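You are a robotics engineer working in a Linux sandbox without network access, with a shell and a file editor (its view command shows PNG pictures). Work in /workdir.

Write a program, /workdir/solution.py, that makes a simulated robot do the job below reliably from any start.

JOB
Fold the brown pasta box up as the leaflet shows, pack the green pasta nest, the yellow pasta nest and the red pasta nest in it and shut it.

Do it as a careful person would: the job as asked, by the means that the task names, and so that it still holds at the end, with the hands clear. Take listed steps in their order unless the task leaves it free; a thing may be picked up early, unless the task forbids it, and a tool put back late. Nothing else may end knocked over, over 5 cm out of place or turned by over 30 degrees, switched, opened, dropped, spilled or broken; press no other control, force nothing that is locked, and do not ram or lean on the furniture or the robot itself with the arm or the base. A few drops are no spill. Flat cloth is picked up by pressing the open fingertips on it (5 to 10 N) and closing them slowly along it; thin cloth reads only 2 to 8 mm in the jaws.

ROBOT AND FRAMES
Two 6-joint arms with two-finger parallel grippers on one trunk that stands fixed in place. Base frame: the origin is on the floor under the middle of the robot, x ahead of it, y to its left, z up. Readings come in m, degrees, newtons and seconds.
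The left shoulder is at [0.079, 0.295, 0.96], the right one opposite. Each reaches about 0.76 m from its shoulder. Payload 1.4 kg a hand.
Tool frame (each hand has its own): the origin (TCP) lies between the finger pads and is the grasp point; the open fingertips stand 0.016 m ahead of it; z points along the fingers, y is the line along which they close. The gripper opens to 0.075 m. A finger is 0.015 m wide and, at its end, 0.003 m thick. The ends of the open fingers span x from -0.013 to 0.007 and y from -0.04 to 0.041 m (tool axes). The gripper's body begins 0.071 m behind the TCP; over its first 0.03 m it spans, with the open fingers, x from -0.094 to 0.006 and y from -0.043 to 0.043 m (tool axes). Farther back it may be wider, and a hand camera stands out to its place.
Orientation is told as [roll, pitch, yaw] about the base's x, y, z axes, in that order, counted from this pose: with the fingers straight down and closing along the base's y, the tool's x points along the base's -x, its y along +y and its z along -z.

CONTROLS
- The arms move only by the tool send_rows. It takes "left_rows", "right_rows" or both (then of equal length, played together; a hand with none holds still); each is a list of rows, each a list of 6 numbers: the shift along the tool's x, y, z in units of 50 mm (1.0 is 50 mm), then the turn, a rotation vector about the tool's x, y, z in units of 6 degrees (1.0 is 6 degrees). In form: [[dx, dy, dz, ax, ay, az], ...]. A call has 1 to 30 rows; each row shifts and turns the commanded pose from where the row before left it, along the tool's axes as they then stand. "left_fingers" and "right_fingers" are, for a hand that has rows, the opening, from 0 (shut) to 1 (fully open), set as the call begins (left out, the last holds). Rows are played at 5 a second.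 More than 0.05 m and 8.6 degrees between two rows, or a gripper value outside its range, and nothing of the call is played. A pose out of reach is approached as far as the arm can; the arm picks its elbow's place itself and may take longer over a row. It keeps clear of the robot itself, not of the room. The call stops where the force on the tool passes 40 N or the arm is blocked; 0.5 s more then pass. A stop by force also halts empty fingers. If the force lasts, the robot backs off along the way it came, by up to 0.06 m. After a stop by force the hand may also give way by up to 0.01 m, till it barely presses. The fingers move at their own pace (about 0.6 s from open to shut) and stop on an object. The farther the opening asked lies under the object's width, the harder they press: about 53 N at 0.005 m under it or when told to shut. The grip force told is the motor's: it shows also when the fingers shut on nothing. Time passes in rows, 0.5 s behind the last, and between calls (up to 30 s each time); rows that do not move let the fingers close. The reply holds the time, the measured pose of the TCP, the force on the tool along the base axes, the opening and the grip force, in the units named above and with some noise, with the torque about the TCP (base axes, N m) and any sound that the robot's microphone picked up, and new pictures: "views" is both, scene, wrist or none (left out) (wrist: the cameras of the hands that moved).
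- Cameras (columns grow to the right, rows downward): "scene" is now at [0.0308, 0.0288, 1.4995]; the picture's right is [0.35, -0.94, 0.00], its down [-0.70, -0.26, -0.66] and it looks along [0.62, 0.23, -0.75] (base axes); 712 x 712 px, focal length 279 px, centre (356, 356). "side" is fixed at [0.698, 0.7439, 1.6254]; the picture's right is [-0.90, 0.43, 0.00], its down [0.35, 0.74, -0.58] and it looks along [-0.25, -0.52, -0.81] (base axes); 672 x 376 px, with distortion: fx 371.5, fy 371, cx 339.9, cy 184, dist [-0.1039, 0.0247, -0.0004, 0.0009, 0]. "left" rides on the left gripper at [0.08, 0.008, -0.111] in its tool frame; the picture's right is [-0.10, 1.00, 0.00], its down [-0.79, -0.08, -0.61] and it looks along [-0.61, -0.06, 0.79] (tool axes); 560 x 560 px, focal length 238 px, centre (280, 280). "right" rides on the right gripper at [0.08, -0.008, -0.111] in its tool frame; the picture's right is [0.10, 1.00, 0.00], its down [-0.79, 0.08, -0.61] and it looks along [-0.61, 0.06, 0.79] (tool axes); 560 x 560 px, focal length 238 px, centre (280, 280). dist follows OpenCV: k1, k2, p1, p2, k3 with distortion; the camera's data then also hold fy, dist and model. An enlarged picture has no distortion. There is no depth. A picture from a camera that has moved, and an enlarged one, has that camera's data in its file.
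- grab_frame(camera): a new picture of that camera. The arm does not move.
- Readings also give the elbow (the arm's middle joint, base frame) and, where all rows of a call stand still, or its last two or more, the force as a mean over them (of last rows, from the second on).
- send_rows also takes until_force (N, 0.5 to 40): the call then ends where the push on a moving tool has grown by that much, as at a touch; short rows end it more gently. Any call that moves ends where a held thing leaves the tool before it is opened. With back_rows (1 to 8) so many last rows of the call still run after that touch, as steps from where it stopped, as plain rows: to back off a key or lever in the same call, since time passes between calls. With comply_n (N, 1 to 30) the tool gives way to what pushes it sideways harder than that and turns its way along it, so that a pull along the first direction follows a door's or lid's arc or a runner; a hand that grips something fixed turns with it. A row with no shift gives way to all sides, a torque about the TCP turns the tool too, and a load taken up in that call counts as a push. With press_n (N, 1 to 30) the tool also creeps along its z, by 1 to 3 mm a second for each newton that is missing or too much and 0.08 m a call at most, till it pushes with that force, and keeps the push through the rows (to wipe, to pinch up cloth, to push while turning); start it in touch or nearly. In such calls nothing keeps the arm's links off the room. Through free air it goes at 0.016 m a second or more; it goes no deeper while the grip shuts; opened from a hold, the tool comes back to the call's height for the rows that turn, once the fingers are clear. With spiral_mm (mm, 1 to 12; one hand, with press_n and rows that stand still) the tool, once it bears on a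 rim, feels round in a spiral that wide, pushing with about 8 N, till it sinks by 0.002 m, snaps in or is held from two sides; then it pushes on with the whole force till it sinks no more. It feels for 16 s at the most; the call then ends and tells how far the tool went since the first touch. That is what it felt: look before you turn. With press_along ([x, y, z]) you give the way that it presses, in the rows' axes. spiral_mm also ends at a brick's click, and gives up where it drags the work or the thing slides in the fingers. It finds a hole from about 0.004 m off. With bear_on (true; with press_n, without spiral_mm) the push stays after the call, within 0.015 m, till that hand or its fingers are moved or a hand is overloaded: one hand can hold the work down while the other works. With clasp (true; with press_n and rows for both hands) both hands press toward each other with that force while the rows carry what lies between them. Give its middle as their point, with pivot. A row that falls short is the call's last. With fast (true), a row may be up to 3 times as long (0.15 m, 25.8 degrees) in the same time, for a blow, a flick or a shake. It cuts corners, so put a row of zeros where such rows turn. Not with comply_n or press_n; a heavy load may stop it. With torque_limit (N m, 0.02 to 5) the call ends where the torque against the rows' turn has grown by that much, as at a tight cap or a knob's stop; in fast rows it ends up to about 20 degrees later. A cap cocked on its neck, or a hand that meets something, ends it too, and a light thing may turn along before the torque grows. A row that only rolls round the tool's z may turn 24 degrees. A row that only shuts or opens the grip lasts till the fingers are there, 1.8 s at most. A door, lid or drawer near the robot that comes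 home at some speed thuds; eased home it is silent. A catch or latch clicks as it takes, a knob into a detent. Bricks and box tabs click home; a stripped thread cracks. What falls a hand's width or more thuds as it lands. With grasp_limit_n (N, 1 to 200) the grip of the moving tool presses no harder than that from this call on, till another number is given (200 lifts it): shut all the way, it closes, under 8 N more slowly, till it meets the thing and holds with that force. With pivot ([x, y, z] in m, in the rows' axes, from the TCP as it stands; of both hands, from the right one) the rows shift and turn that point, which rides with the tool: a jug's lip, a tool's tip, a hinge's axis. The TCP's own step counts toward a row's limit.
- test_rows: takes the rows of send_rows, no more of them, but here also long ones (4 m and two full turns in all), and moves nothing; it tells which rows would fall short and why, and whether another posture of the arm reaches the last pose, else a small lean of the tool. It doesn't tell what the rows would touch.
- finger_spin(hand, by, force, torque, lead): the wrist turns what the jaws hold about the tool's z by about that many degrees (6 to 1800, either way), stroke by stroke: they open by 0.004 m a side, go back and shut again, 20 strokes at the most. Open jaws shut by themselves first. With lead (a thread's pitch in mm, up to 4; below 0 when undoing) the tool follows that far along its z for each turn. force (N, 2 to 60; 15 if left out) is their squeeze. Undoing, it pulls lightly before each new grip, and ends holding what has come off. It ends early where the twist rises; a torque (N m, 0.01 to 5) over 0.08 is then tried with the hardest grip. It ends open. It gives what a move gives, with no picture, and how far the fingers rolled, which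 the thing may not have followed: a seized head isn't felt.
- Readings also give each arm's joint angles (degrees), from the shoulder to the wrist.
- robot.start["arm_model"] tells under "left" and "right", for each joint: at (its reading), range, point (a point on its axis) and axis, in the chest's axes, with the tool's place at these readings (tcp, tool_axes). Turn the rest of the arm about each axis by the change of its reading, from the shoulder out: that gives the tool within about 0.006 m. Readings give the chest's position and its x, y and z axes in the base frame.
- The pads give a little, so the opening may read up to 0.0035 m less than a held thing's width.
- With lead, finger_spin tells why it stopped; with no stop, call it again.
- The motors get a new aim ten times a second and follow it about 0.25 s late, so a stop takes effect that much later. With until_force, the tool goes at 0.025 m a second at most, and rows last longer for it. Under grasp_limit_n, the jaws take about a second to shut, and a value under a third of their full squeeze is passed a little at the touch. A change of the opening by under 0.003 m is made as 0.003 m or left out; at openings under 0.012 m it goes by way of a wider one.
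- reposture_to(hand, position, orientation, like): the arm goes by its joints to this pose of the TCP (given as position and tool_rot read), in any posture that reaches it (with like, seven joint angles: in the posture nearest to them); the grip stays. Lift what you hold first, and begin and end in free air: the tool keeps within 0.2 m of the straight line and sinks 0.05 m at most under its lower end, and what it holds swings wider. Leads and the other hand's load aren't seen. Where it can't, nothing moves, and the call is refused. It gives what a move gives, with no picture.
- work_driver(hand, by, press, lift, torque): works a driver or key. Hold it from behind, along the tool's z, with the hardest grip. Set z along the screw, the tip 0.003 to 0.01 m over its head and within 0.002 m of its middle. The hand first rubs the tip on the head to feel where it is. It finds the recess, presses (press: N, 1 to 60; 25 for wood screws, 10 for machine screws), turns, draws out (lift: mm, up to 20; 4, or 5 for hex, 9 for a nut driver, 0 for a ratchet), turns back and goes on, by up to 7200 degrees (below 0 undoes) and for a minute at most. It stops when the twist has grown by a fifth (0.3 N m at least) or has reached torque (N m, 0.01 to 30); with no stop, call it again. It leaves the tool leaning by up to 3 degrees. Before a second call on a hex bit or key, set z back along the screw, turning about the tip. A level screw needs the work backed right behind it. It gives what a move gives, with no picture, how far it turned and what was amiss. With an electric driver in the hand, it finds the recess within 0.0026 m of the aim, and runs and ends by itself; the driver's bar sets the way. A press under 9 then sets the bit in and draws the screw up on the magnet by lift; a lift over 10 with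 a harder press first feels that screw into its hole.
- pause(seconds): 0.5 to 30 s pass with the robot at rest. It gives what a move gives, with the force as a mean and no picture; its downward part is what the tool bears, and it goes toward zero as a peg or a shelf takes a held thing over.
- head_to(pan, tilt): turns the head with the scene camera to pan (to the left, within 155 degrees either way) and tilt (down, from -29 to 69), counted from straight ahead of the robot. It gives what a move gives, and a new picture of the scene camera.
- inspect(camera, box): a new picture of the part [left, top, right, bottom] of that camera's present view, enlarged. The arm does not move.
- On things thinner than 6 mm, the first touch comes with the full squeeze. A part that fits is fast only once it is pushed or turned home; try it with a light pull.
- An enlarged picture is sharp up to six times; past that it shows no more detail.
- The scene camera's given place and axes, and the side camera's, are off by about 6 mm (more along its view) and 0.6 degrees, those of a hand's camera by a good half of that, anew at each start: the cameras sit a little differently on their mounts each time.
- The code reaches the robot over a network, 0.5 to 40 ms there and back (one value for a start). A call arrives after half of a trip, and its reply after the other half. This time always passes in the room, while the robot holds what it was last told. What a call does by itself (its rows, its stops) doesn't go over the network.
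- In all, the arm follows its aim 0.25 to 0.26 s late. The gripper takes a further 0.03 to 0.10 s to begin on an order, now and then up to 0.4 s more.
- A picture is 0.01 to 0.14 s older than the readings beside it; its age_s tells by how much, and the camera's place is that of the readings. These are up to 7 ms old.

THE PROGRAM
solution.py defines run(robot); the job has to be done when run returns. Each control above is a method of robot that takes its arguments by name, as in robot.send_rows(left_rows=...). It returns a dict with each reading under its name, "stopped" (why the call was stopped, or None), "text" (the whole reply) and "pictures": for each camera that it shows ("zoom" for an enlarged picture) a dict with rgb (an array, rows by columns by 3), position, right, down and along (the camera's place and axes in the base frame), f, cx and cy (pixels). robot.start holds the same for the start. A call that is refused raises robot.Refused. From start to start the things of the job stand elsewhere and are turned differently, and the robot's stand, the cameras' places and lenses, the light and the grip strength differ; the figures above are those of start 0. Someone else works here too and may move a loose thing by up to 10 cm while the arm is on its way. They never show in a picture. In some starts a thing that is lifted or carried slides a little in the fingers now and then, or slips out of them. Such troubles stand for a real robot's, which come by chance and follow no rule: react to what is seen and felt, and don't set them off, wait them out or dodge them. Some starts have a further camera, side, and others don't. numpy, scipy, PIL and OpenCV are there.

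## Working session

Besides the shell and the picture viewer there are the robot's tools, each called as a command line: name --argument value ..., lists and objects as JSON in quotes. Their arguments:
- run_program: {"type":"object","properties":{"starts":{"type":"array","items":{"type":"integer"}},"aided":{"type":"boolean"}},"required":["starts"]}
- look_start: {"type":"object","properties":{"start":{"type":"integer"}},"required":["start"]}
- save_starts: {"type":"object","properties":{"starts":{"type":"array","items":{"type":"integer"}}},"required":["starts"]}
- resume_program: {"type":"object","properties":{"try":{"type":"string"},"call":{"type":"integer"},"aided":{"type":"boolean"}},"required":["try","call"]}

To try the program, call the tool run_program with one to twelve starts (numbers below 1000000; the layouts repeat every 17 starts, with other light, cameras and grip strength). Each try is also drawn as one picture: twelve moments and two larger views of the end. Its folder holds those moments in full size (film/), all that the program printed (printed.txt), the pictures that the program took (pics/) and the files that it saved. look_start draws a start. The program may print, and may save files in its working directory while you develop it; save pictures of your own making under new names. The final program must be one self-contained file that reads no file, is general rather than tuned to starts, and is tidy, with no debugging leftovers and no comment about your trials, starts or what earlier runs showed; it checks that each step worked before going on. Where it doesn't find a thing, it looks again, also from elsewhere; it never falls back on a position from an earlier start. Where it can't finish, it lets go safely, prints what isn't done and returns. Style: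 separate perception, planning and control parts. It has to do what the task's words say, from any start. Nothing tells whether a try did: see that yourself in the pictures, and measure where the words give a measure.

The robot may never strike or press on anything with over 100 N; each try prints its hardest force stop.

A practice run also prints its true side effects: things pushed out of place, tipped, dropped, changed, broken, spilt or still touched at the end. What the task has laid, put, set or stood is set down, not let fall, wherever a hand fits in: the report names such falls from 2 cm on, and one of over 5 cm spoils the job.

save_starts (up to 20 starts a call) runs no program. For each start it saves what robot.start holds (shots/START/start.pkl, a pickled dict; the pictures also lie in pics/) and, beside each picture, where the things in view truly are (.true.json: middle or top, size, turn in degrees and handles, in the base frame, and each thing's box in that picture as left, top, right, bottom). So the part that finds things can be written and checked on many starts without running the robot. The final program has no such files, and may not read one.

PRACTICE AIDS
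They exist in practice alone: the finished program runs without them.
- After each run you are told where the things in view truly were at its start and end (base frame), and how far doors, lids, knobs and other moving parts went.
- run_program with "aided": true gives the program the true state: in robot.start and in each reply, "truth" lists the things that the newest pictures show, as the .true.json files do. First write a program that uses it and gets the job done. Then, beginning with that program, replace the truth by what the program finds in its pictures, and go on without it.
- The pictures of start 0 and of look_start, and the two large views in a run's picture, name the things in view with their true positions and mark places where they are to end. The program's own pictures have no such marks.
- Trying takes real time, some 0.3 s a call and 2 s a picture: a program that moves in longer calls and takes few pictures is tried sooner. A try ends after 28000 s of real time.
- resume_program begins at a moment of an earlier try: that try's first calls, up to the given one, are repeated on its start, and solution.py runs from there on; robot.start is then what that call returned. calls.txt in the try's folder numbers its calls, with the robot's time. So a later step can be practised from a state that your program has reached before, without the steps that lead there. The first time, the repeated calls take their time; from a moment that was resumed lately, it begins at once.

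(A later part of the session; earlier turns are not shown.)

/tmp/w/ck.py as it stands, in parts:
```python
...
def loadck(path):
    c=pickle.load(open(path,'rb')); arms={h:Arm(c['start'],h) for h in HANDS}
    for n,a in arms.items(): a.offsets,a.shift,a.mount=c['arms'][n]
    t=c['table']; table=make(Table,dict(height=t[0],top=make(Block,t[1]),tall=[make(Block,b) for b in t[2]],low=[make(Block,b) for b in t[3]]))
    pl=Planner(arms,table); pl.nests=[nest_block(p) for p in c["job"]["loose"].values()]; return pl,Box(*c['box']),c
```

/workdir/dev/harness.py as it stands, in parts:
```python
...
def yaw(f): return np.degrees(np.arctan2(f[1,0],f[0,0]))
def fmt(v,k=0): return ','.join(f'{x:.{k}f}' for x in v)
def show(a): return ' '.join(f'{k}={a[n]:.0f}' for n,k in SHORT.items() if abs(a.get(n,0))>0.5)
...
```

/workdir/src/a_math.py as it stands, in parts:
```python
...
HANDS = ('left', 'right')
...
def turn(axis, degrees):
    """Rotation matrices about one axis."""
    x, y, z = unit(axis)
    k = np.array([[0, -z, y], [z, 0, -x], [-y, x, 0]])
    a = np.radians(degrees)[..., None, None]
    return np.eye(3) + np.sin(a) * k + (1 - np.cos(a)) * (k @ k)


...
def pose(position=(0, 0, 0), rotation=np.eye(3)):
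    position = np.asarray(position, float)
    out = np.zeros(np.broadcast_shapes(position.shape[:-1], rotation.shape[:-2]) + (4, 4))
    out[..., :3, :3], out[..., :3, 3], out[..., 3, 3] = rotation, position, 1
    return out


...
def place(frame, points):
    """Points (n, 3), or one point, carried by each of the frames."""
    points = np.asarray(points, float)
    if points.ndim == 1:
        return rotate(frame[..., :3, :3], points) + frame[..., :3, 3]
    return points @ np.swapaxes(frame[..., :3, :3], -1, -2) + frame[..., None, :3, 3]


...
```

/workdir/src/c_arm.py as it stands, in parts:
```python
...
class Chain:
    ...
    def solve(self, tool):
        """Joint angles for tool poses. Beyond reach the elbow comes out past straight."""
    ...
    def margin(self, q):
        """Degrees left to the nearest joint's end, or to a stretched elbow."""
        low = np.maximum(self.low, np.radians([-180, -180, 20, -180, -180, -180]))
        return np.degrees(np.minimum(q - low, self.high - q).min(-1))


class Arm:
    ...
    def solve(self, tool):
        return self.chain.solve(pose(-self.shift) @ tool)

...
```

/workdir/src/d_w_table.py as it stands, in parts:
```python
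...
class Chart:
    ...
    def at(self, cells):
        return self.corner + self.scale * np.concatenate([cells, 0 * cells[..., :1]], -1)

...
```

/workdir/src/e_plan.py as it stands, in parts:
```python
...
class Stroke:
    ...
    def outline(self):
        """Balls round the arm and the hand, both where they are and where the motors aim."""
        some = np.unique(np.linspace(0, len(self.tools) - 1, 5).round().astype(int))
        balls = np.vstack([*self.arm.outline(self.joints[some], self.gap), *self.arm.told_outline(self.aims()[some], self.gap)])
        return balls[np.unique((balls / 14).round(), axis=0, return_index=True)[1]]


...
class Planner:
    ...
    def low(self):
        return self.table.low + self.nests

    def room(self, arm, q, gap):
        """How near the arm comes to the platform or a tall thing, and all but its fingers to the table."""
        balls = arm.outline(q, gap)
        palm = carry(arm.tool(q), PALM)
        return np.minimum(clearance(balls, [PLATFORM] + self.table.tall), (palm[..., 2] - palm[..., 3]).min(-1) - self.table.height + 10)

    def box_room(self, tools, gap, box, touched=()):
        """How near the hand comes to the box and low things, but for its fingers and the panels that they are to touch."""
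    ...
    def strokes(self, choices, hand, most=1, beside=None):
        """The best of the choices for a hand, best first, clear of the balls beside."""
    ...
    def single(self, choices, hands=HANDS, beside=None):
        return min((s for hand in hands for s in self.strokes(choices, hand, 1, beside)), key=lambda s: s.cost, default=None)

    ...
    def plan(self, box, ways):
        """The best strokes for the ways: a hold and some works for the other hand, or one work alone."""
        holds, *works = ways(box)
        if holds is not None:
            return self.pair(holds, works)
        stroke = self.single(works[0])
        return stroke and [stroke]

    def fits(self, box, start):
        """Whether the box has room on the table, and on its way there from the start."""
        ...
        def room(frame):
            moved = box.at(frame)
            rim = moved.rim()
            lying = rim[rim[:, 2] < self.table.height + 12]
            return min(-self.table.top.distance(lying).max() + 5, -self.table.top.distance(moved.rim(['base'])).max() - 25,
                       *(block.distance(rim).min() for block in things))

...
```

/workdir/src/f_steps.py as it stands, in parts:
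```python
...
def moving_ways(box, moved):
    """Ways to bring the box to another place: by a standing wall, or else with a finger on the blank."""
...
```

```bash
cd /workdir; cat src/b_shapes.py src/d_w_table.py dev/harness.py
```

```text
# ======================================================================================
# Model of the box
# ======================================================================================
# The box's frame has its origin under the middle of the base, +y toward the lid and +z up.

CARD = 2.6
WALL = 48.0
NEST_RADIUS, NEST_HEIGHT, BOARD = 27.0, 24.0, 9.0


class Block:
    """A convex outline (anticlockwise), drawn out from one height to another, at a pose."""

    def __init__(self, frame, outline, low, high):
        self.frame, self.outline, self.low, self.high = frame, np.array(outline, float), low, high
        along = unit(np.roll(self.outline, -1, 0) - self.outline)
        self.normals = along[:, ::-1] * [1, -1]

    def distance(self, points):
        local = (points - self.frame[:3, 3]) @ self.frame[:3, :3]
        across = (local[..., :2] @ self.normals.T - dot(self.outline, self.normals)).max(-1)
        upward = np.maximum(self.low - local[..., 2], local[..., 2] - self.high)
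        return np.hypot(np.maximum(across, 0), np.maximum(upward, 0)) + np.minimum(np.maximum(across, upward), 0)

    def hides(self, eye, points):
        """Which of the points the block hides from the eye."""
        eye = place(inverse(self.frame), eye)
        rays = place(inverse(self.frame), points) - eye
        normals = np.vstack([np.c_[self.normals, np.zeros(len(self.normals))], Z, -Z])
        room = np.r_[dot(self.outline, self.normals), self.high, -self.low] - normals @ eye
        rate = rays @ normals.T
        share = room / np.where(np.abs(rate) < 1e-9, 1e-9, rate)
        enter = np.where(rate < 0, share, 0).max(1)
        return np.maximum(enter, 0) < np.minimum(np.where(rate >= 0, share, 1).min(1), 1)


def rectangle(left, right, near, far):
    return [(left, near), (right, near), (right, far), (left, far)]


class Panel:
    """A panel of the flat blank: what it hangs on, its crease, the way it sticks out and its outline."""

    def __init__(self, parent, crease, outward, outline):
        self.parent, self.outline = parent, np.array(outline, float)
        self.crease, self.outward = np.array([*crease, CARD / 2]), np.array([*outward, 0.0])
        self.axis = np.cross(self.outward, Z)
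        self.length = ((self.outline - crease) @ outward).max()
        self.rim = np.vstack([np.linspace((*a, 0), (*b, 0), int(np.linalg.norm(b - a) / 40) + 1, endpoint=False)
                              for a, b in zip(self.outline, np.roll(self.outline, -1, 0))])

    def mirrored(self):
        flip = np.array([-1, 1])
        return Panel(self.parent.replace('right', 'left'), self.crease[:2] * flip, self.outward[:2] * flip,
                     self.outline[::-1] * flip)


def _panels():
    right = {
        'right side': Panel('base', (91.5, 0), (1, 0), rectangle(91.5, 139.5, -73.6, 73.6)),
        'right front ear': Panel('right side', (116, -73.2), (0, -1), [
            (94.5, -73.2), (94.5, -133.5), (127.5, -133.5), (137.5, -113.5), (137.5, -73.2)]),
        'right back ear': Panel('right side', (116, 73.2), (0, 1), [
            (94.5, 73.2), (137.5, 73.2), (137.5, 109.6), (127.5, 129.6), (94.5, 129.6)]),
        'right wing': Panel('lid', (87, 211), (1, 0), [
            (87, 131.5), (97, 136), (103, 140), (115, 156), (126.3, 176), (126.3, 247.5), (87, 262)])}
    return {
        'base': Panel(None, (0, 0), (0, 1), rectangle(-91.5, 91.5, -76.5, 76.5)),
        'front wall': Panel('base', (0, -76.5), (0, -1), rectangle(-92.3, 92.3, -124.5, -76.5)),
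        'wall top': Panel('front wall', (0, -124.5), (0, -1), rectangle(-88.3, 88.3, -131.1, -124.5)),
        'inner wall': Panel('wall top', (0, -131.1), (0, -1), [(-85.6, -178), (85.6, -178), (88.3, -131.1), (-88.3, -131.1)]),
        'back wall': Panel('base', (0, 76.5), (0, 1), rectangle(-91.5, 91.5, 76.5, 124.7)),
        'lid': Panel('back wall', (0, 124.7), (0, 1), rectangle(-87, 87, 124.7, 267.7)),
        'flap': Panel('lid', (0, 267.7), (0, 1), [(-81.4, 267.7), (81.4, 267.7), (69.7, 308.5), (-69.7, 308.5)]),
        **right, **{name.replace('right', 'left'): panel.mirrored() for name, panel in right.items()}}


PANELS = _panels()


class Box:
    """Where the box is, how far each of its creases is folded, and where on its base which nests stand."""

    def __init__(self, frame, angles=None, nests=None):
        self.frame, self.nests = frame, nests or {}
        self.angles = {name: 0.0 for name in PANELS} | (angles or {})

    def folded(self, angles):
        return Box(self.frame, self.angles | angles, self.nests)

    def at(self, frame):
        return Box(frame, self.angles, self.nests)

    def holding(self, nests):
        return Box(self.frame, self.angles, nests)

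    def panel(self, name):
        """What carries a panel's points from the flat blank to their place in the room."""
        panel = PANELS[name]
        if panel.parent is None:
            return self.frame
        return self.panel(panel.parent) @ swing(panel.crease, panel.axis, self.angles[name])

    def blocks(self):
        return ({name: Block(self.panel(name), panel.outline, 0, CARD) for name, panel in PANELS.items()}
                | {colour: nest_block(place(self.frame, (*spot, CARD))) for colour, spot in self.nests.items()})

    def rim(self, names=PANELS):
        """Points along the edges of the panels."""
        return np.vstack([place(self.panel(name), PANELS[name].rim) for name in names])


def nest_block(foot):
    angles = np.arange(0, 360, 45)
    return Block(pose(foot), (NEST_RADIUS + 2) * np.c_[cosd(angles), sind(angles)], 0, NEST_HEIGHT)


# ======================================================================================
# Shape of the robot
# ======================================================================================

PLATFORM = Block(np.eye(4), rectangle(-72, 160, -415, 415), 820, 900)
TIP = 16.0
FULL_GAP = 75.0


def _balls(first, last, count, radius):
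    return np.c_[np.linspace(first, last, count), np.full(count, radius)]


def _finger():
    """Balls (x, y, z, radius) that fill a finger whose pad lies at y = 0."""
    rows = []
    for z in (14.7, 11, 7, 2, -4, -10, -17, -24, -32, -40, -48):
        radius = np.interp(z, [-45, -8, 16], [11, 2.8, 1.25])
        back = np.interp(z, [-42, -34, -22, 7, 16], [-94, -65, -45, -13, -4])
        count = int((6 - back - 2 * radius) / max(5, 1.6 * radius)) + 2
        rows.append(_balls((back + radius, radius, z), (6 - radius, radius, z), count, radius))
    return np.vstack(rows)


FINGER = _finger()
PALM = np.vstack([_balls((x, -29, -70), (x, 29, -70), 4, 15) for x in np.linspace(-80, -8, 5)]
                 + [_balls((-44, 0, -105), (-44, 0, -150), 3, 34), _balls((0, 0, -115), (60, 0, -115), 5, 9),
                    [(82, 0, -113, 16)]])


def hand_balls(gap):
    """Balls that fill the gripper, in the tool's frame."""
    finger = FINGER + [0, gap / 2, 0, 0]
    return np.vstack([finger, finger * [1, -1, 1, 1], PALM])


def rough_hand(gap):
    """A few balls round the gripper, in the tool's frame."""
    half = np.array([(0, 2, 8, 9), (-9, 3, -8, 15), (-17, 6, -32, 23), (-58, 9, -48, 24)]) + [0, gap / 2, 0, 0]
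    half = np.vstack([half, (-70, 20, -70, 30), (-18, 20, -70, 30)])
    return np.vstack([half, half * [1, -1, 1, 1], (-44, 0, -108, 35), (-44, 0, -145, 35), (15, 0, -115, 14), (45, 0, -115, 14),
                      (82, 0, -113, 22)])


def carry(frames, balls):
    centres = place(frames, balls[:, :3])
    return np.concatenate([centres, np.broadcast_to(balls[:, 3:], centres.shape[:-1] + (1,))], -1)


def clearance(balls, blocks):
    """The least distance from the balls (..., n, 4) to any of the blocks."""
    return np.min([(block.distance(balls[..., :3]) - balls[..., 3]).min(-1) for block in blocks], 0)


def apart(a, b):
    """The least distance from the balls a (..., n, 4) to the balls b (k, 4)."""
    distances = cdist(a[..., :3].reshape(-1, 3), b[:, :3]) - b[:, 3]
    return (distances.min(1).reshape(a.shape[:-1]) - a[..., 3]).min(-1)


# ======================================================================================
# Perception: the table and the nests
# ======================================================================================

NEST_HUES = {'green': 88, 'yellow': 44, 'red': 8}


class Chart:
    """What a picture shows of a level plane, as seen from straight above, scale mm to a cell."""

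    def __init__(self, view, centre, reach, scale):
        self.corner, self.scale = centre - [reach, reach, 0], scale
        self.points = self.at(np.moveaxis(np.mgrid[:int(2 * reach / scale), :int(2 * reach / scale)], 0, -1))
        self.rgb = cv2.remap(view.rgb, view.project(self.points).astype('f4'), None, cv2.INTER_LINEAR)
        self.shown = view.shows(self.points.reshape(-1, 3)).reshape(self.rgb.shape[:2])
        logs = cv2.GaussianBlur(np.log(self.rgb.astype('f4') + 12), (0, 0), 0.7)
        self.slopes = np.array(np.gradient(logs, axis=(0, 1)))

    def at(self, cells):
        return self.corner + self.scale * np.concatenate([cells, 0 * cells[..., :1]], -1)

    def cells(self, points):
        cells = np.clip(np.round((points - self.corner)[..., :2] / self.scale), 0, len(self.rgb) - 1).astype(int)
        return cells[..., 0], cells[..., 1]

    def hull(self, mask):
        """The corners of the convex outline of the cells, anticlockwise."""
        ring = cv2.convexHull(np.argwhere(mask).astype('i4'))
        return self.at(cv2.approxPolyDP(ring, 6 / self.scale, True)[:, 0].astype(float))


def disc(radius):
    return cv2.getStructuringElement(cv2.MORPH_ELLIPSE, (2 * int(radius) + 1,) * 2)


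def opened(mask, radius):
    return cv2.morphologyEx(mask.astype('u1'), cv2.MORPH_OPEN, disc(radius)) > 0


def closed(mask, radius):
    return cv2.morphologyEx(mask.astype('u1'), cv2.MORPH_CLOSE, disc(radius)) > 0


def patches(mask, least):
    count, labels, stats, _ = cv2.connectedComponentsWithStats(mask.astype('u1'), connectivity=4)
    return [labels == i for i in np.argsort(-stats[:, 4]) if i and stats[i, 4] >= least]


class Table:
    """The bare part of the table, which is the smooth area round the blank, and what stands beside it."""

    def __init__(self, view, box):
        self.height = box.frame[2, 3]
        chart = Chart(view, np.array([550, 0, self.height]), 760, 3.0)
        blank = np.min([block.distance(chart.points) for block in box.blocks().values()], 0)
        sharp = np.square(chart.slopes).sum(0).max(-1) > 0.042 ** 2
        cloth = np.median(chart.rgb[(blank > 10) & (blank < 40) & chart.shown], 0)
        pallor = chart.rgb.min(-1) / (chart.rgb.max(-1) + 1.0)
        light = chart.rgb[..., 1] > 0.7 * cloth[1]
        pale = light & (pallor > 0.6 * cloth.min() / cloth.max() + 0.4) & (chart.rgb.max(-1) < 240)
        smooth, bare = (next(patch for patch in patches(opened(~closed(sharp, 4) & chart.shown & mask | (blank < 14), 4), 1)
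                             if patch[chart.cells(box.frame[:3, 3])]) for mask in (True, ~pale))
        self.top = self._open_ended(chart, chart.hull(bare))
        rest = opened(~smooth & chart.shown, 5)
        printed = max(patches(closed(rest & light & (pallor > 0.72), 5), 3000), default=rest & False, key=lambda patch: (patch & sharp).sum())
        self.tall = [self._stand(chart.hull(printed), box.frame[:3, 3])] if printed.any() else []
        self.low = [Block(pose(self.height * Z), chart.hull(patch)[:, :2], 0, BOARD)
                    for patch in patches(rest & (self.top.distance(chart.points) < -10), 150) if printed[patch].mean() < 0.2]

    @staticmethod
    def _open_ended(chart, ring):
        """The outline without those of its sides behind which the view is blocked."""
        top = Block(np.eye(4), ring[:, :2], -1000, 2000)
        beyond = np.linspace(ring, np.roll(ring, -1, 0), 9) + 25 * np.c_[top.normals, np.zeros(len(ring))]
        seen = chart.shown[chart.cells(beyond)].mean(0) > 0.7
        top.outline, top.normals = top.outline[seen], top.normals[seen]
        return top

    @staticmethod
    def _stand(ring, seen_from):
        """A card that leans back from the side of its outline that faces the box."""
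        runs = np.roll(ring, -1, 0) - ring
        first = np.argmax(dot(np.cross(runs, Z), unit(seen_from - ring.mean(0))))
        frame = pose(ring[first], pointing(Z, runs[first]) @ turn(X, -22))
        return Block(frame, rectangle(-10, np.linalg.norm(runs[first]) + 10, 0, 200), -80, 310)

    def floor(self, point):
        """The height of what a nest at the point stands on."""
        boards = [block for block in self.low if np.ptp(block.outline, axis=0).max() > 150]
        return self.height + BOARD * any(block.distance(np.r_[point[:2], self.height]) < 0.1 for block in boards)


def find_nests(view, centre, reach):
    """The middles of the nests' tops, by colour, taken to lie at the height of centre."""
    chart = Chart(view, centre, reach, 1.0)
    down, right = chart.slopes.mean(-1) * cv2.erode(chart.shown.astype('u1'), disc(2))
    strength = np.hypot(down, right) ** 2 + 0.05 ** 2
    v, u = np.mgrid[-28:29, -28:29]
    ring = ((np.hypot(u, v) > 5) & (np.hypot(u, v) < NEST_RADIUS)).astype('f4')
    ring /= ring.sum()
    angles = 2 * np.arctan2(u, v)
    rings = (cv2.filter2D((down ** 2 - right ** 2) / strength, -1, ring * np.cos(angles))
             + cv2.filter2D(2 * down * right / strength, -1, ring * np.sin(angles)))
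    found = {}
    for row, column in sorted(np.argwhere((rings == cv2.dilate(rings, disc(30))) & (rings > 0.2)), key=lambda cell: rings[tuple(cell)]):
        near = np.linalg.norm(chart.points - chart.points[row, column], axis=-1) < NEST_RADIUS - 4
        hue, saturation, _ = cv2.cvtColor(chart.rgb[near & chart.shown].mean(0).astype('f4')[None, None], cv2.COLOR_RGB2HSV)[0, 0]
        if saturation > 0.25:
            found[min(NEST_HUES, key=lambda name: -cosd(hue - NEST_HUES[name]))] = chart.points[row, column]
    return found


def in_box(box, point):
    return bool(np.all(np.abs(place(inverse(box.frame), point)[:2]) < (85, 70)))


def nests_in(view, table, box, centre, reach):
    """The feet of the nests that a picture shows within reach of the centre, by colour."""
    eye, found = view.frame[:3, 3], {}
    for colour, top in find_nests(view, np.r_[centre[:2], table.height + BOARD / 2 + NEST_HEIGHT], reach).items():
        floor = table.height + CARD if in_box(box, top) else table.floor(top)
        found[colour] = eye + (top - eye) * (floor + NEST_HEIGHT - eye[2]) / (top[2] - eye[2]) - NEST_HEIGHT * Z
    return found


# ---------------------------------------------------------------- development harness
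import pickle,time,traceback,os
np.set_printoptions(precision=1, suppress=True, linewidth=170)
_log=open('log.txt','w')
def log(*a): print(*a,file=_log,flush=True)
SHORT={'left side':'L','right side':'R','left front ear':'lf','right front ear':'rf','left back ear':'lb','right back ear':'rb','front wall':'F','wall top':'T','inner wall':'I','back wall':'B','lid':'D','flap':'P','left wing':'lw','right wing':'rw'}
TRUE={'lid flap':'flap','left lid wing':'left wing','right lid wing':'right wing'}
def yaw(f): return np.degrees(np.arctan2(f[1,0],f[0,0]))
def fmt(v,k=0): return ','.join(f'{x:.{k}f}' for x in v)
def show(a): return ' '.join(f'{k}={a[n]:.0f}' for n,k in SHORT.items() if abs(a.get(n,0))>0.5)
class Dev:
    truth=False; calls=0; angles={}; frame=None; tilt=0; nests={}; map=np.eye(4); looks=[]; job=None; step=0; t=0; spots={}; said=''; trace=[]; tag=None
class Proxy:
    def __init__(s,robot): s.r=robot; s.start=robot.start; s.Refused=robot.Refused; s.note(robot.start)
    def note(s,r):
        Dev.t=r.get('t',Dev.t)
        for t in r.get('truth',[]):
            n=t['name'][16:]; n=TRUE.get(n,n)
            if t['name']=='brown pasta box': Dev.frame=pose([t['centre'][0]*1000,t['centre'][1]*1000,750],turn(Z,t['yaw'])); Dev.tilt=t['tilt']
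            elif t['name'].startswith('brown pasta box') and n in PANELS: Dev.angles[n]=t['now']
            elif t['name'].endswith('pasta nest'): Dev.nests[t['name'].split()[0]]=np.r_[np.array(t['centre'])*1000-12*Z,t['tilt']]
    def __getattr__(s,name):
        def call(**k):
            Dev.calls+=1; r=getattr(s.r,name)(**k); s.note(r)
            for l in r['text'].split('\n'):
                if 'heard' in l or 'out of reach' in l: log('   !!',l[:120])
            if r.get('stopped'): log('   STOP',Dev.calls,str(r['stopped'])[:90])
            return r
        return call
def true_box(box): return box if Dev.frame is None else Box(Dev.map@Dev.frame,dict(Dev.angles),box.nests)
def wrap(cls,name):
    def deco(f):
        old=getattr(cls,name); setattr(cls,name,lambda s,*a,**k:f(s,lambda:old(s,*a,**k),*a,**k))
    return deco
@wrap(Rig,'play')
def _(s,old,paths,pace=STEADY,gaps=None,**k):
    ok=old()
    if pace<FAST and s.box is not None:
        b=true_box(s.box); out=[]
        for h in paths:
            spot=Dev.spots.get(h,TIP*Z); out.append(f"{h[0]} {fmt(place(inverse(b.frame)@s.tool(h),spot))} F{fmt(b.frame[:3,:3].T@s.push(h,spot))} R{np.linalg.norm(s.reply[h+'_contact_force']):.0f}"+(f" g{s.gap(h):.0f}" if s.gap(h)>1.5 else ''))
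        Dev.trace.append(dict(call=Dev.calls,tag=Dev.tag,frame=b.frame,angles=dict(Dev.angles),**{h:(s.read(h),s.aims[h],s.reply[h+'_contact_force'],s.reply[h+'_torque'],Dev.spots.get(h)) for h in paths}))
        now=show(Dev.angles).split()+([f'@{fmt(b.frame[:2,3])},{yaw(b.frame):.0f}']+[f'tilt{Dev.tilt}']*(Dev.tilt>0) if Dev.frame is not None else [])
        log('     .',Dev.calls,' | '.join(out),'||',' '.join(x for x in now if x not in Dev.said)); Dev.said=now
    return ok
for _n in ('_lift','_hoist','_push','_roll','_lay','_click','_lug','_carry','_slide'):
    @wrap(Hands,_n)
    def _(s,old,k,*a,**kw):
        Dev.spots[k.hand]=k.spot; log('    ',k.manner); return old()
@wrap(Hands,'perform')
def _(s,old,plan,check):
    for k in plan[::-1]: Dev.spots[k.hand]=k.spot
    d=lambda k:f"{k.manner}:{k.hand[0]}{k.cost:.1f} z({fmt((s.box.frame[:3,:3].T@k.tools[0,:3,2])*100)})x({fmt((s.box.frame[:3,:3].T@k.tools[0,:3,0])*10)})"
    log('  PLAN',' '.join(map(d,plan)),*([fmt(plan[0].boxes[-1].frame[:2,3]),round(yaw(plan[0].boxes[-1].frame))] if plan[0].manner in('lug','slide') else []))
    try: return old()
    except Mishap as e: log('  MISHAP',e); raise
@wrap(Hands,'withdraw')
def _(s,old): log('  withdraw'); old()
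def record(kind,view,*a): Dev.looks.append((kind,Dev.calls,view.frame,view.f,view.centre,np.packbits(view.open),*a))
@wrap(Eyes,'zoom')
def _(s,old,*a): Dev.view=old(); return Dev.view
@wrap(Eyes,'from_hand')
def _(s,old,*a): Dev.view=old(); return Dev.view
@wrap(Eyes,'find_box')
def _(s,old,box,worked):
    t=time.process_time()
    try: found,q=old()
    except Trouble:
        if not Dev.truth: raise
        found,q=box,0.3; log('  LOST')
    tb=true_box(found); pack=lambda b:(b.frame,b.angles,b.nests); record('box',Dev.view,pack(box),worked,pack(tb),pack(found))
    e=inverse(tb.frame)@found.frame; bad={n:found.angles[n]-tb.angles[n] for n in SHORT if abs(found.angles[n]-tb.angles[n])>2.5}
    log(f'  LOOK #{Dev.calls} t={Dev.t:.0f} q={q:.2f} @{fmt(found.frame[:2,3])},{yaw(found.frame):.0f} err {fmt(e[:2,3],1)},{yaw(e):.1f} [{show(bad)}] cpu {time.process_time()-t:.0f}:',show(tb.angles))
    if Dev.truth: found=tb if np.linalg.norm(e[:2,3])>4 or abs(yaw(e))>2 else tb.at(found.frame)
    return found,q
@wrap(Job,'check_box')
def _(s,old):
    try: old()
    finally: log(f'    check {agreement(Dev.view,s.box)[0]:.2f}/{s.quality:.2f}')
@wrap(Job,'check_nest')
def _(s,old,colour,hand):
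    try: d=old(); log('    nest off',d); return d
    finally: record('nest',Dev.view,colour,s.loose[colour],{c:place(Dev.map,p[:3]) for c,p in Dev.nests.items()})
@wrap(Job,'look_for_nests')
def _(s,old):
    if Dev.step==0 and Dev.frame is not None: Dev.map=s.box.frame@inverse(Dev.frame)
    old(); all_=s.loose|{c:place(s.box.frame,(*p,CARD)) for c,p in s.box.nests.items()}
    log(f'  NESTS #{Dev.calls}',*[f"{c} {fmt(s.box.nests.get(c,p))}"+(f" err {fmt(p-place(Dev.map,Dev.nests[c][:3]))}"+(f" tilt{Dev.nests[c][3]}" if Dev.nests[c][3] else '') if c in Dev.nests else '')+';' for c,p in all_.items()])
    checkpoint(s)
@wrap(Job,'look')
def _(s,old,*a): old(); checkpoint(s)
def plain(b): return dict(vars(b))
def checkpoint(j):
    h=j.hands; os.makedirs('ck',exist_ok=True)
    pickle.dump(dict(step=Dev.step,map=Dev.map,arms={n:(a.offsets,a.shift,a.mount) for n,a in h.arms.items()},start=Dev.start,aims=h.aims,clicks=h.clicks,box=(h.box.frame,h.box.angles,h.box.nests),
        eyes=(j.eyes.error,{k:(v if k!='rgb' else np.zeros(v.shape[:2]+(0,),'u1')) for k,v in j.eyes.picture.items()}),table=(j.table.height,plain(j.table.top),[plain(b) for b in j.table.tall],[plain(b) for b in j.table.low]),
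        job={k:v for k,v in vars(j).items() if k not in('hands','eyes','table')}),open(f'ck/{Dev.calls}.pkl','wb'))
    pickle.dump(Dev.looks,open('looks.pkl','wb'))
def make(cls,d): o=cls.__new__(cls); vars(o).update(d); return o
def restore(p,path):
    c=pickle.load(open(path,'rb')); now=p.start; p.start=Dev.start=c['start']; j=Job(p); h=j.hands; h.reply=now
    for n,a in h.arms.items(): a.offsets,a.shift,a.mount=c['arms'][n]
    h.aims,h.clicks,h.box=c['aims'],c['clicks'],Box(*c['box']); j.eyes.error,j.eyes.picture=c['eyes']; vars(j).update(c['job'])
    t=c['table']; j.table=make(Table,dict(height=t[0],top=make(Block,t[1]),tall=[make(Block,b) for b in t[2]],low=[make(Block,b) for b in t[3]])); h.planner=Planner(h.arms,j.table); j.mind_nests()
    Dev.map,Dev.step,Dev.calls=c['map'],c['step'],int(os.path.basename(path)[:-4])
    if 'left_position' not in now: h.reply=p.pause(seconds=0.5)
    return j
def develop(robot,truth=True,resume=None,first=None,last=99,extra=None):
    Dev.truth=truth; p=Proxy(robot)
    if resume: j=restore(p,resume)
    else:
        Dev.start={k:v for k,v in robot.start.items() if k not in('pictures','truth')}|{'pictures':{h:{k:v for k,v in robot.start['pictures'][h].items() if k!='rgb'} for h in HANDS}}; j=Job(p)
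    Dev.job=j
    try:
        for i,(name,step) in enumerate(j.steps()):
            if (Dev.step if first is None else first)<=i<=last:
                Dev.step=i; log(f'== {i} {name} t={Dev.t:.0f}'); step()
        if extra: extra(j)
        log('DONE',f't={Dev.t:.0f} cpu={time.process_time():.0f}')
    except (Trouble,Mishap) as e: log('TROUBLE',e); j.let_go()
    except Exception: log('CRASH',traceback.format_exc()[-900:])
    pickle.dump(Dev.trace,open('trace.pkl','wb'))
    pickle.dump(Dev.looks,open('looks.pkl','wb'))
```

```bash
cd /workdir; awk '/PLAN hold:l0.1.*roll/{p=1} p' runs/063_start14/log.txt | cut -c1-200 | head -90
```

```text
  PLAN hold:l0.1 z(-4,-8,-100)x(-10,-3,1) roll:r0.4 z(45,-0,-89)x(-9,0,-5)
    check 0.27/0.30
     . 217 l -2,102,2 F1,0,-15 R26 || 
     roll
     . 219 r -1,-43,63 F3,2,-4 R5 g62 | l -3,103,2 F1,0,-14 R26 || L=80 R=80 lf=114 rf=115 F=90 T=70 I=7
     . 220 r -1,-39,60 F3,1,-10 R15 g61 | l -2,103,2 F1,0,-15 R28 || L=83 R=82 lf=119 rf=121 F=93 I=10
     . 221 r -1,-39,59 F5,2,-16 R23 g61 | l -2,102,2 F1,0,-14 R27 || R=83 T=69 I=13
     . 222 r -1,-41,61 F1,1,-2 R9 g62 | l -3,103,2 F1,0,-14 R28 || R=82 lf=114 rf=115 F=91 T=73 I=7
     . 223 r -1,-40,59 F3,1,-10 R15 g62 | l -3,103,2 F1,0,-14 R26 || L=84 R=84 lf=117 rf=117 F=92 T=71 I=11
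     . 224 r -1,-39,59 F5,1,-16 R21 g61 | l -2,103,2 F1,0,-14 R26 || rf=118 T=70 I=14
     . 225 r -1,-40,60 F-0,0,-1 R8 g62 | l -3,103,2 F1,0,-14 R27 || lf=114 rf=114 F=91 T=74 I=7
     . 226 r -1,-39,58 F2,1,-9 R11 g62 | l -3,103,2 F1,0,-14 R27 || L=85 R=85 lf=115 rf=115 F=92 T=72 I=12
     . 227 r 0,-39,52 F2,1,-11 R14 g62 | l -3,103,2 F1,0,-14 R26 || L=90 R=90 lf=114 rf=114 F=91 T=83
     . 228 r 0,-38,51 F4,1,-15 R19 g61 | l -2,103,2 F1,0,-15 R27 || L=91 R=91 F=92 I=14
     . 229 r -2,-39,57 F-2,0,1 R5 g62 | l -3,103,2 F1,0,-14 R27 || L=87 R=89 lf=101 rf=90 F=90 T=79 I=7
     . 230 r -0,-38,50 F-2,1,-2 R6 g62 | l -3,103,2 F1,-0,-15 R27 || L=90 lf=99 T=88 I=10
     . 231 r 0,-39,44 F0,1,-5 R7 g62 | l -3,103,2 F1,-0,-15 R25 || L=91 R=90 lf=95 T=96 I=12
     . 232 r 0,-39,37 F-1,0,-5 R7 g62 | l -3,103,2 F1,0,-14 R27 || lf=93 F=91 T=98 I=20
     . 233 r -0,-42,33 F-1,-0,-7 R6 g62 | l -3,103,2 F1,0,-14 R27 || lf=92 I=25
     . 234 r -2,-39,27 F0,-1,-6 R6 g62 | l -3,103,2 F1,0,-14 R29 || F=90 I=30
     . 235 r -3,-35,24 F-1,-3,-4 R4 g28 | l -4,104,2 F2,0,-13 R27 || lf=90 I=48
   STOP 236 stopped in row 3 (right hand): the held thing left the tool; the commanded pose is now the
     . 236 r -3,-34,19 F0,0,0 R3 g28 | l -3,102,3 F0,0,0 R12 || I=52
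     . 237 r -1,-32,6 F1,0,-8 R13 g28 | l -2,102,2 F1,0,-14 R25 || I=58
     . 238 r -0,-39,6 F2,1,-9 R12 g14 | l -3,103,2 F1,0,-14 R25 || L=88 R=88 T=70 I=103
     . 239 r -0,-39,5 F1,2,-8 R15 g13 | l -2,102,2 F1,0,-14 R25 || I=105
     . 240 r 2,-43,10 F2,3,-11 R1 g50 || 
     . 241 r 1,-43,98 F-1,-0,4 R5 g50 || 
     . 242 l -5,106,10 F5,4,24 R3 || 
  LOOK #244 t=566 q=0.31 @323,217,59 err -0.5,0.2,0.0 [T=19 I=-25] cpu 1: L=88 R=88 lf=90 rf=90 lb=93 rb=88 F=90 T=70 I=105
  PLAN click:l0.0 z(-9,-0,-100)x(-0,10,-0)
     click
    check 0.30/0.31
     . 247 l -3,-70,51 F0,-1,-5 R16 || F=89 T=71 I=104
     . 248 l -3,-68,50 F1,-1,-20 R30 || I=103
     . 249 l -4,-66,47 F1,-2,-21 R32 || T=72
     . 250 l -5,-65,60 F1,-2,10 R3 || T=71 @322,217,59
  LOOK #252 t=580 q=0.31 @322,217,59 err 0.0,0.4,-0.0 [T=16 I=-15] cpu 1: L=88 R=88 lf=90 rf=90 lb=93 rb=88 F=89 T=71 I=103
  PLAN click:l0.0 z(-9,-0,-100)x(-0,10,-0)
     click
    check 0.31/0.31
     . 255 l -2,-69,51 F-0,-1,-5 R14 || 
     . 256 l -2,-66,50 F1,-2,-19 R30 || T=72 I=102
     . 257 l -3,-65,48 F1,-2,-21 R32 || I=101
     . 258 l -5,-63,61 F-0,-2,9 R2 || @321,218,59
  LOOK #260 t=594 q=0.30 @321,218,59 err -0.5,0.2,-0.1 [T=18 I=-10] cpu 1: L=88 R=88 lf=90 rf=90 lb=93 rb=88 F=89 T=72 I=101
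  PLAN click:l0.0 z(-9,-0,-100)x(-0,10,-0)
     click
    check 0.30/0.30
     . 263 l -4,-70,51 F0,-0,-4 R14 || 
     . 264 l -4,-68,49 F1,-1,-18 R29 || T=73 I=100
     . 265 l -4,-66,47 F1,-2,-21 R30 || I=99
     . 266 l -4,-64,60 F0,-2,10 R2 || @320,218,59
  LOOK #268 t=608 q=0.30 @320,218,59 err -0.3,0.0,-0.1 [T=17 I=-8] cpu 1: L=88 R=88 lf=90 rf=90 lb=93 rb=88 F=89 T=73 I=99
  PLAN click:l0.0 z(-9,-0,-100)x(-0,10,-0)
     click
    check 0.30/0.30
     . 271 l -0,-72,51 F-0,-1,-4 R15 || 
     . 272 l -1,-69,50 F0,-1,-19 R29 || T=74 I=97
     . 273 l -2,-67,47 F1,-2,-21 R32 || T=75
     . 274 l -3,-63,62 F-0,-1,8 R4 || T=74 @319,218,59
  LOOK #276 t=622 q=0.29 @319,218,59 err -0.1,-0.2,-0.2 [T=15 I=-7] cpu 1: L=88 R=88 lf=90 rf=90 lb=93 rb=88 F=89 T=74 I=97
  PLAN click:l0.0 z(-9,-0,-100)x(-0,10,-0)
     click
    check 0.29/0.29
     . 279 l -3,-71,51 F0,-0,-4 R14 || T=75 I=96
     . 280 l -3,-68,50 F1,-1,-18 R29 || T=76 I=95
     . 281 l -4,-66,48 F1,-1,-21 R30 || I=94
     . 282 l -7,-65,64 F0,-1,6 R2 || @317,219,59
  LOOK #284 t=636 q=0.29 @317,218,59 err -0.6,-0.6,-0.3 [T=14 I=-4] cpu 1: L=88 R=88 lf=90 rf=90 lb=93 rb=88 F=89 T=76 I=94
  PLAN click:l0.0 z(-9,-0,-100)x(-0,10,-0)
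     click
    check 0.30/0.29
     . 287 l -4,-71,51 F0,-1,-5 R9 || 
     . 288 l -5,-68,51 F1,-1,-19 R27 || T=77 I=92
     . 289 l -6,-67,47 F1,-1,-20 R31 || T=78 I=91
     . 290 l -7,-64,60 F-0,-2,9 R3 || L=83 R=83 lf=82 rf=82 F=53 T=53 I=57 @316,219,58
  LOOK #296 t=650 q=0.21 @315,219,58 err -0.2,0.6,0.3 [lf=9 rf=11 lb=-6 F=43 T=40 I=35] cpu 5: L=83 R=83 lf=82 rf=82 lb=93 rb=88 F=53 T=53 I=57
TROUBLE it does not stay folded
  withdraw
```

```bash
cd /workdir; awk '/PLAN hold.*roll/{p=1} /== 8/{p=0} p' runs/063_start9/log.txt | cut -c1-200 | head -60;  awk '/PLAN click/{p=1} /== 8/{p=0} p' runs/063_start3/log.txt | cut -c1-200 | head -60
```

```text
  PLAN hold:l0.0 z(-5,-7,-100)x(-10,-2,1) roll:r0.0 z(-0,0,-100)x(-10,0,0)
    check 0.36/0.37
     . 259 l -2,99,4 F-0,-0,-16 R22 || 
     roll
     . 261 r -1,-42,64 F-1,2,-5 R6 g62 | l -2,99,4 F-0,0,-16 R21 || lf=106 rf=104 F=83 T=71 I=6
     . 262 r -1,-34,55 F-0,1,-7 R7 g62 | l -2,99,4 F-0,0,-16 R20 || L=84 R=84 lf=117 rf=113 F=90 T=76 I=8
     . 263 r -1,-34,47 F-1,-0,-7 R7 g62 | l -2,99,4 F-0,0,-16 R22 || L=90 R=90 lf=118 rf=115 F=91 T=84 I=10
     . 264 r -1,-34,46 F-0,0,-13 R17 g62 | l -2,99,4 F-0,0,-16 R21 || L=91 R=91 rf=116 F=92 T=83 I=13
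     . 265 r -1,-34,45 F-0,-0,-17 R21 g62 | l -2,99,4 F-0,0,-16 R21 || L=92 T=82 I=15
     . 266 r -1,-38,57 F0,-0,1 R4 g62 | l -2,99,4 F-0,0,-16 R21 || L=85 R=87 lf=98 rf=89 F=86 T=77 I=7
     . 267 r -1,-37,51 F-0,1,-3 R8 g62 | l -2,99,4 F-0,0,-16 R21 || L=87 R=88 rf=90 T=83 I=10
     . 268 r -1,-37,44 F-0,0,-5 R6 g62 | l -2,99,4 F-0,0,-16 R21 || L=90 R=89 lf=97 T=91
     . 269 r -1,-39,39 F-0,0,-7 R9 g62 | l -2,99,4 F-0,0,-16 R20 || L=92 R=90 lf=96 F=87 T=95 I=15
     . 270 r -2,-39,36 F-1,0,-9 R11 g62 | l -2,99,4 F-0,0,-16 R20 || R=89 lf=95 T=92 I=24
     . 271 r -1,-41,32 F-0,0,-9 R11 g62 | l -2,99,4 F-0,0,-16 R21 || lf=94 T=90 I=32
     . 272 r -1,-38,26 F-0,-2,-4 R4 g28 | l -2,99,4 F-0,0,-16 R21 || L=90 R=90 lf=90 F=88 T=96 I=51
     . 273 r -2,-32,1 F-0,-0,-3 R7 g28 | l -2,99,4 F-0,0,-16 R21 || F=89 T=97 I=60
     . 274 r -3,-40,0 F0,2,-3 R12 g9 | l -2,99,4 F-0,0,-16 R21 || L=88 R=88 F=90 T=71 I=110
     . 275 r -3,-40,0 F-0,2,-4 R10 g9 | l -2,99,4 F-0,0,-16 R21 || I=109
     . 276 r -3,-46,1 F-0,4,-4 R10 g49 || T=75 I=104
     . 277 r -3,-47,93 F1,0,2 R9 g50 || T=76 I=103
     . 278 l -5,99,12 F2,1,6 R2 || I=102
  LOOK #280 t=690 q=0.35 @383,32,32 err -0.5,1.1,0.3 [T=13 I=5 lw=-4] cpu 1: L=88 R=88 lf=90 rf=90 lb=92 rb=96 F=90 T=76 I=102
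  PLAN click:r0.1 z(9,-0,-100)x(0,10,-0)
     click
    check 0.34/0.35
     . 283 r -5,-75,50 F1,1,-6 R6 || L=89 R=89 T=77
   !! heard: click, click
     . 284 r -6,-75,49 F-0,1,-22 R26 || T=81 I=98
     . 285 r -7,-75,65 F-1,-1,4 R2 || 
  LOOK #287 t=705 q=0.38 @383,32,32 err -0.6,0.7,0.3 [T=9 I=-9 lw=-3] cpu 1: L=89 R=89 lf=90 rf=90 lb=92 rb=96 F=90 T=81 I=98
  PLAN click:l0.1 z(9,-1,-100)x(1,10,-0)
     click
    check 0.30/0.38
   !! heard: click, click
     . 287 l -1,-73,52 F1,-0,-7 R9 || L=89 R=89 T=81 I=98
     . 288 l 1,-73,70 F-0,-1,2 R2 || 
  LOOK #290 t=688 q=0.35 @459,101,4 err -1.4,-0.7,0.4 [T=9 I=-8] cpu 1: L=89 R=89 lf=90 rf=90 lb=93 rb=92 F=90 T=81 I=98
```

```bash
cd /workdir; cat dev/ck.py; cat /tmp/t20.py; ls runs/063_start0/ck runs/063_start3/ck; cat dev/dall.sh; cat mk.sh
```

```text
import os,glob,pickle,sys
os.chdir('/tmp/w')
for f in sorted(glob.glob('/workdir/src/[a-y]_*.py'))+['/workdir/dev/harness.py']: exec(compile(open(f).read(),f,'exec'))
def V(*a): return np.array(a,float)
def loadck(path):
    c=pickle.load(open(path,'rb')); arms={h:Arm(c['start'],h) for h in HANDS}
    for n,a in arms.items(): a.offsets,a.shift,a.mount=c['arms'][n]
    t=c['table']; table=make(Table,dict(height=t[0],top=make(Block,t[1]),tall=[make(Block,b) for b in t[2]],low=[make(Block,b) for b in t[3]]))
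    pl=Planner(arms,table); pl.nests=[nest_block(p) for p in c["job"]["loose"].values()]; return pl,Box(*c['box']),c
import sys; sys.path.insert(0,'/workdir/dev'); from ck import *
for s,c in ((9,190),(0,161),(14,169),(3,351)):
    pl,box,_=loadck(f'/workdir/runs/060_start{s}/ck/{c}.pkl')
    for w,b in ((top_ways,box),):
        t=time.time(); f=pl.placing(b,w)
        if not f: print(s,w.__name__,None); continue
        R=f[0].frame[:3,:3].T
        print(s,w.__name__,'move' if f[1] else '',fmt(f[0].frame[:2,3]),round(yaw(f[0].frame)),*[f"{k.manner}:{k.hand[0]}{k.cost:.1f} p({fmt(place(inverse(f[0].frame),k.points[0]))}) z({fmt(R@k.tools[0,:3,2]*100)})x({fmt(R@k.tools[0,:3,0]*10)})" for k in f[2]],f'{time.time()-t:.0f}s')
runs/063_start0/ck:
107.pkl
124.pkl
139.pkl
154.pkl
163.pkl
40.pkl
62.pkl
83.pkl
98.pkl

runs/063_start3/ck:
113.pkl
129.pkl
138.pkl
153.pkl
168.pkl
177.pkl
192.pkl
201.pkl
217.pkl
226.pkl
240.pkl
249.pkl
258.pkl
284.pkl
290.pkl
310.pkl
321.pkl
331.pkl
40.pkl
68.pkl
77.pkl
98.pkl
#!/bin/bash
# all layouts, dry, two at a time
cd /workdir; (python dev/dry.py 0 2 4 6 8 10 12 14 16 > /tmp/da.txt 2>&1 &  python dev/dry.py 1 3 5 7 9 11 13 15 > /tmp/db.txt 2>&1; wait); sort -n /tmp/da.txt /tmp/db.txt | cut -c1-200
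#!/bin/bash
# usage: mk.sh 'arguments of develop'   |   mk.sh final
cd /workdir
if [ "$1" = final ]; then cat src/[a-y]_*.py > solution.py; else (cat src/[a-y]_*.py dev/harness.py ${2:+dev/$2}; echo "def run(robot): develop(robot,$1)") > solution.py; fi
python -m py_compile solution.py && wc -l solution.py
```

```bash
cd /workdir; cat > /tmp/t21.py <<'E'
import sys; sys.path.insert(0,'/workdir/dev'); from ck import *
for path,w in (('063_start0/ck/163',top_ways),('063_start3/ck/331',functools.partial(wing_ways,name='left wing',top=157))):
    pl,box,_=loadck(f'/workdir/runs/{path}.pkl')
    print(path,fmt(box.frame[:3,3]),yaw(box.frame),show(box.angles))
    print(' top',pl.table.top.outline.round(),'low',[b.outline.round().tolist() for b in pl.low[:2]],'tall',[place(b.frame,np.c_[b.outline,np.zeros(4)]).round().tolist() for b in pl.table.tall])
    for t in (-45,-30,-15,0,15,30,45):
        rows=[]
        for a in range(-120,121,40):
            r=''
            for s in range(160,-161,-40):
                m=box.at(pose((a,s,0))@box.frame@pose(rotation=turn(Z,t)))
                if not pl.fits(m,box): r+='.'; continue
                p=pl.plan(m,w)
                if not p: r+='x'; continue
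                mv=any(pl.single(c) for c in moving_ways(box,m))
                r+=str(min(9,int(sum(k.cost for k in p)))) if mv else 'm'
            rows.append(r)
        print(t,' '.join(rows))
E
time python /tmp/t21.py
```

```text
063_start0/ck/163 403,143,750 30.856590741706448 L=78 R=71 lf=77 rf=77 lb=91 rb=91
 top [[ 696. -346.]
 [ 990.  -52.]
 [1080.   47.]
 [1122.  110.]
 [1137.  179.]
 [1068.  602.]
 [1044.  623.]
 [ 294.  755.]
 [ 198.  125.]
 [ 672. -343.]] low [[[783.0, 11.0], [717.0, 86.0], [705.0, 86.0], [615.0, 26.0], [516.0, -58.0], [495.0, -100.0], [495.0, -121.0], [534.0, -169.0], [579.0, -187.0], [783.0, -7.0]], [[29.0, 0.0], [21.0, 21.0], [0.0, 29.0], [-21.0, 21.0], [-29.0, 0.0], [-21.0, -21.0], [-0.0, -29.0], [21.0, -21.0]]] tall [[[358.0, 704.0, 750.0], [560.0, 341.0, 750.0], [722.0, 431.0, 675.0], [520.0, 794.0, 675.0]]]
-45 ......... ......... ......... ......... ......... ......... .........
-30 ......... ......... ......... ......... ......... ......... .........
-15 x........ xx....... .xx...... ..xx..... ......... ......... .........
0 xx....... xxx...... xxxx..... xxxxx.... .xxx..... ...x..... .........
15 xx....... xxx...... xxxx..... xxxxx.... xxxxx.... .xxx..... ..x......
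30 ......... x........ xx....... xxx...... .xxx..... ..x...... ..x......
45 ......... ......... ......... .x....... .xx...... ..xx..... ..x......
063_start3/ck/331 462,104,745 3.35536554490543 L=89 R=89 lf=90 rf=90 lb=93 rb=92 F=90 T=81 I=98 B=3 D=3 P=27
 top [[1305. -379.]
 [1305.   20.]
 [ 912.  755.]
 [ 285.  743.]
 [ 291. -379.]] low [[[597.0, -115.0], [576.0, -94.0], [522.0, -82.0], [312.0, -67.0], [300.0, -73.0], [300.0, -190.0], [321.0, -199.0], [582.0, -220.0], [591.0, -205.0]], [[29.0, 0.0], [21.0, 21.0], [0.0, 29.0], [-21.0, 21.0], [-29.0, 0.0], [-21.0, -21.0], [-0.0, -29.0], [21.0, -21.0]]] tall [[[694.0, 612.0, 745.0], [788.0, 181.0, 745.0], [969.0, 221.0, 671.0], [875.0, 651.0, 671.0]]]
-45 ......... ......... ......... xxxxxx... ...xxx... ......... .........
-30 ......... ......... ......... xxxxxx... xxxxxx... .....xx.. .........
-15 ......... ......... ......... xxxxxxx.. xxxxxxx.. xxxxxxx.. .....xx..
0 ......... ......... ......... xxxxxxx.. xxxxxxx.. xxxxxxx.. xxxxxxx..
15 ......... ......... ......... ......... xxxxxx... xxxxxx... xxxxxx...
30 ......... ......... ......... ......... ......... xxxxxx... xxxxxx...
45 ......... ......... ......... ......... ......... xx....... xxxxxx...
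real	1m9.853s
user	1m8.255s
sys	0m1.735s
```

```bash
cd /workdir; cat > /tmp/t22.py <<'E'
import sys; sys.path.insert(0,'/workdir/dev'); from ck import *
for path,w,mv in (('063_start0/ck/163',top_ways,(0,0,0)),('063_start3/ck/331',functools.partial(wing_ways,name='left wing',top=157),(40,0,0))):
    pl,box,_=loadck(f'/workdir/runs/{path}.pkl'); box=box.at(pose(mv)@box.frame)
    print(box.frame.round(3),box.angles,pl.failures)
    for c in w(box):
        print(c.manner,len(c.tools),np.isfinite(c.dislike).sum(),[[round(s.cost,1) for s in pl.strokes(c,h,3)] for h in HANDS])
        for h in HANDS:
            arm=pl.arms[h]; q=arm.solve(c.tools); m=arm.chain.margin(q).min(1); ok=(m>4)&np.isfinite(c.dislike)
            if c.manner=='nudge':
                for i in np.flatnonzero(ok): print('   ',h,i,round(m[i]),round(pl.room(arm,q[i],0).min()),[round(float(pl.box_room(c.tools[i:i+1,k],0,c.boxes[k],c.touched)[0]),1) for k in range(len(c.boxes))])
E
time python /tmp/t22.py
```

```text
[[  0.9  -0.5   0.  402.6]
 [  0.5   0.9   0.  143.4]
 [  0.    0.    1.  749.7]
 [  0.    0.    0.    1. ]] {'base': 0.0, 'front wall': -0.0, 'wall top': 0.2, 'inner wall': -0.0, 'back wall': -0.0, 'lid': 0.0, 'flap': 0.0, 'right side': 70.7, 'right front ear': 77.0, 'right back ear': 91.1, 'right wing': 0.0, 'left side': 77.7, 'left front ear': 77.1, 'left back ear': 91.2, 'left wing': 0.1} 0
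hold 2520 2520 [[np.float64(0.1), np.float64(0.1), np.float64(0.1)], [np.float64(0.0), np.float64(0.1), np.float64(0.1)]]
nudge 20 20 [[np.float64(0.0), np.float64(0.1), np.float64(0.2)], []]
    left 0 13 61 [16.1, 16.1, 16.4, 16.7, 16.9, 17.1, 17.3, 17.4]
    left 1 43 50 [16.1, 16.1, 16.4, 16.7, 16.9, 17.1, 17.3, 17.4]
    left 2 13 57 [16.4, 16.4, 16.6, 16.8, 17.0, 17.2, 17.3, 17.4]
    left 3 35 45 [16.4, 16.4, 16.6, 16.8, 17.0, 17.2, 17.3, 17.4]
    left 8 5 56 [13.5, 13.5, 13.6, 13.7, 13.9, 14.1, 14.3, 14.4]
    left 9 26 37 [13.5, 13.5, 13.6, 13.7, 13.9, 14.1, 14.3, 14.4]
    left 10 6 51 [13.6, 13.6, 13.7, 13.8, 14.0, 14.2, 14.3, 14.4]
    left 11 11 26 [13.6, 13.6, 13.7, 13.8, 14.0, 14.2, 14.3, 14.4]
    left 12 8 58 [13.5, 13.5, 13.6, 13.7, 13.9, 14.1, 14.3, 14.4]
    left 13 33 42 [13.5, 13.5, 13.6, 13.7, 13.9, 14.1, 14.3, 14.4]
    left 14 8 53 [13.6, 13.6, 13.7, 13.8, 14.0, 14.2, 14.3, 14.4]
    left 15 22 34 [13.6, 13.6, 13.7, 13.8, 14.0, 14.2, 14.3, 14.4]
    left 16 10 59 [13.5, 13.5, 13.6, 13.7, 13.9, 14.1, 14.3, 14.4]
    left 17 39 46 [13.5, 13.5, 13.6, 13.7, 13.9, 14.1, 14.3, 14.4]
    left 18 10 55 [13.6, 13.6, 13.7, 13.8, 14.0, 14.2, 14.3, 14.4]
    left 19 29 39 [13.6, 13.6, 13.7, 13.8, 14.0, 14.2, 14.3, 14.4]
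push 630 520 [[np.float64(0.4), np.float64(0.5), np.float64(0.5)], [np.float64(0.1), np.float64(0.2), np.float64(0.2)]]
[[  1.   -0.1   0.  501.7]
 [  0.1   1.    0.  104.2]
 [  0.    0.    1.  745.4]
 [  0.    0.    0.    1. ]] {'base': 0.0, 'front wall': 89.5, 'wall top': 80.6, 'inner wall': 98.4, 'back wall': 3.3, 'lid': 2.6, 'flap': 26.8, 'right side': 88.7, 'right front ear': 89.6, 'right back ear': 92.0, 'right wing': 0.1, 'left side': 88.7, 'left front ear': 89.6, 'left back ear': 92.6, 'left wing': 0.1} 0
hold 2268 2268 [[np.float64(0.1), np.float64(0.1), np.float64(0.1)], []]
nudge 12 12 [[np.float64(0.0), np.float64(0.0), np.float64(0.2)], []]
    left 0 31 72 [13.5, 13.5, 13.6, 13.7, 13.8, 13.9, 14.0, 14.1]
    left 1 36 72 [13.5, 13.5, 13.6, 13.7, 13.8, 13.9, 14.0, 14.1]
    left 2 31 75 [13.6, 13.6, 13.7, 13.8, 13.9, 14.0, 14.1, 14.2]
    left 3 42 75 [13.4, 13.4, 13.7, 13.8, 13.9, 14.0, 14.1, 14.2]
    left 4 34 72 [13.5, 13.5, 13.6, 13.7, 13.8, 13.9, 14.0, 14.1]
    left 5 37 72 [13.5, 13.5, 13.6, 13.7, 13.8, 13.9, 14.0, 14.1]
    left 6 35 75 [13.6, 13.6, 13.7, 13.8, 13.9, 14.0, 14.1, 14.2]
    left 7 38 75 [13.6, 13.6, 13.7, 13.8, 13.9, 14.0, 14.1, 14.2]
    left 8 37 72 [13.5, 13.5, 13.6, 13.7, 13.8, 13.9, 14.0, 14.1]
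    left 9 34 72 [13.5, 13.5, 13.6, 13.7, 13.8, 13.9, 14.0, 14.1]
    left 10 38 75 [13.6, 13.6, 13.7, 13.8, 13.9, 14.0, 14.1, 14.2]
    left 11 34 75 [13.6, 13.6, 13.7, 13.8, 13.9, 14.0, 14.1, 14.2]
push 378 276 [[np.float64(0.0), np.float64(0.0), np.float64(0.1)], []]
set 378 360 [[np.float64(0.0), np.float64(0.0), np.float64(0.0)], [np.float64(1.5)]]
real	0m1.486s
user	0m1.627s
sys	0m0.056s
```

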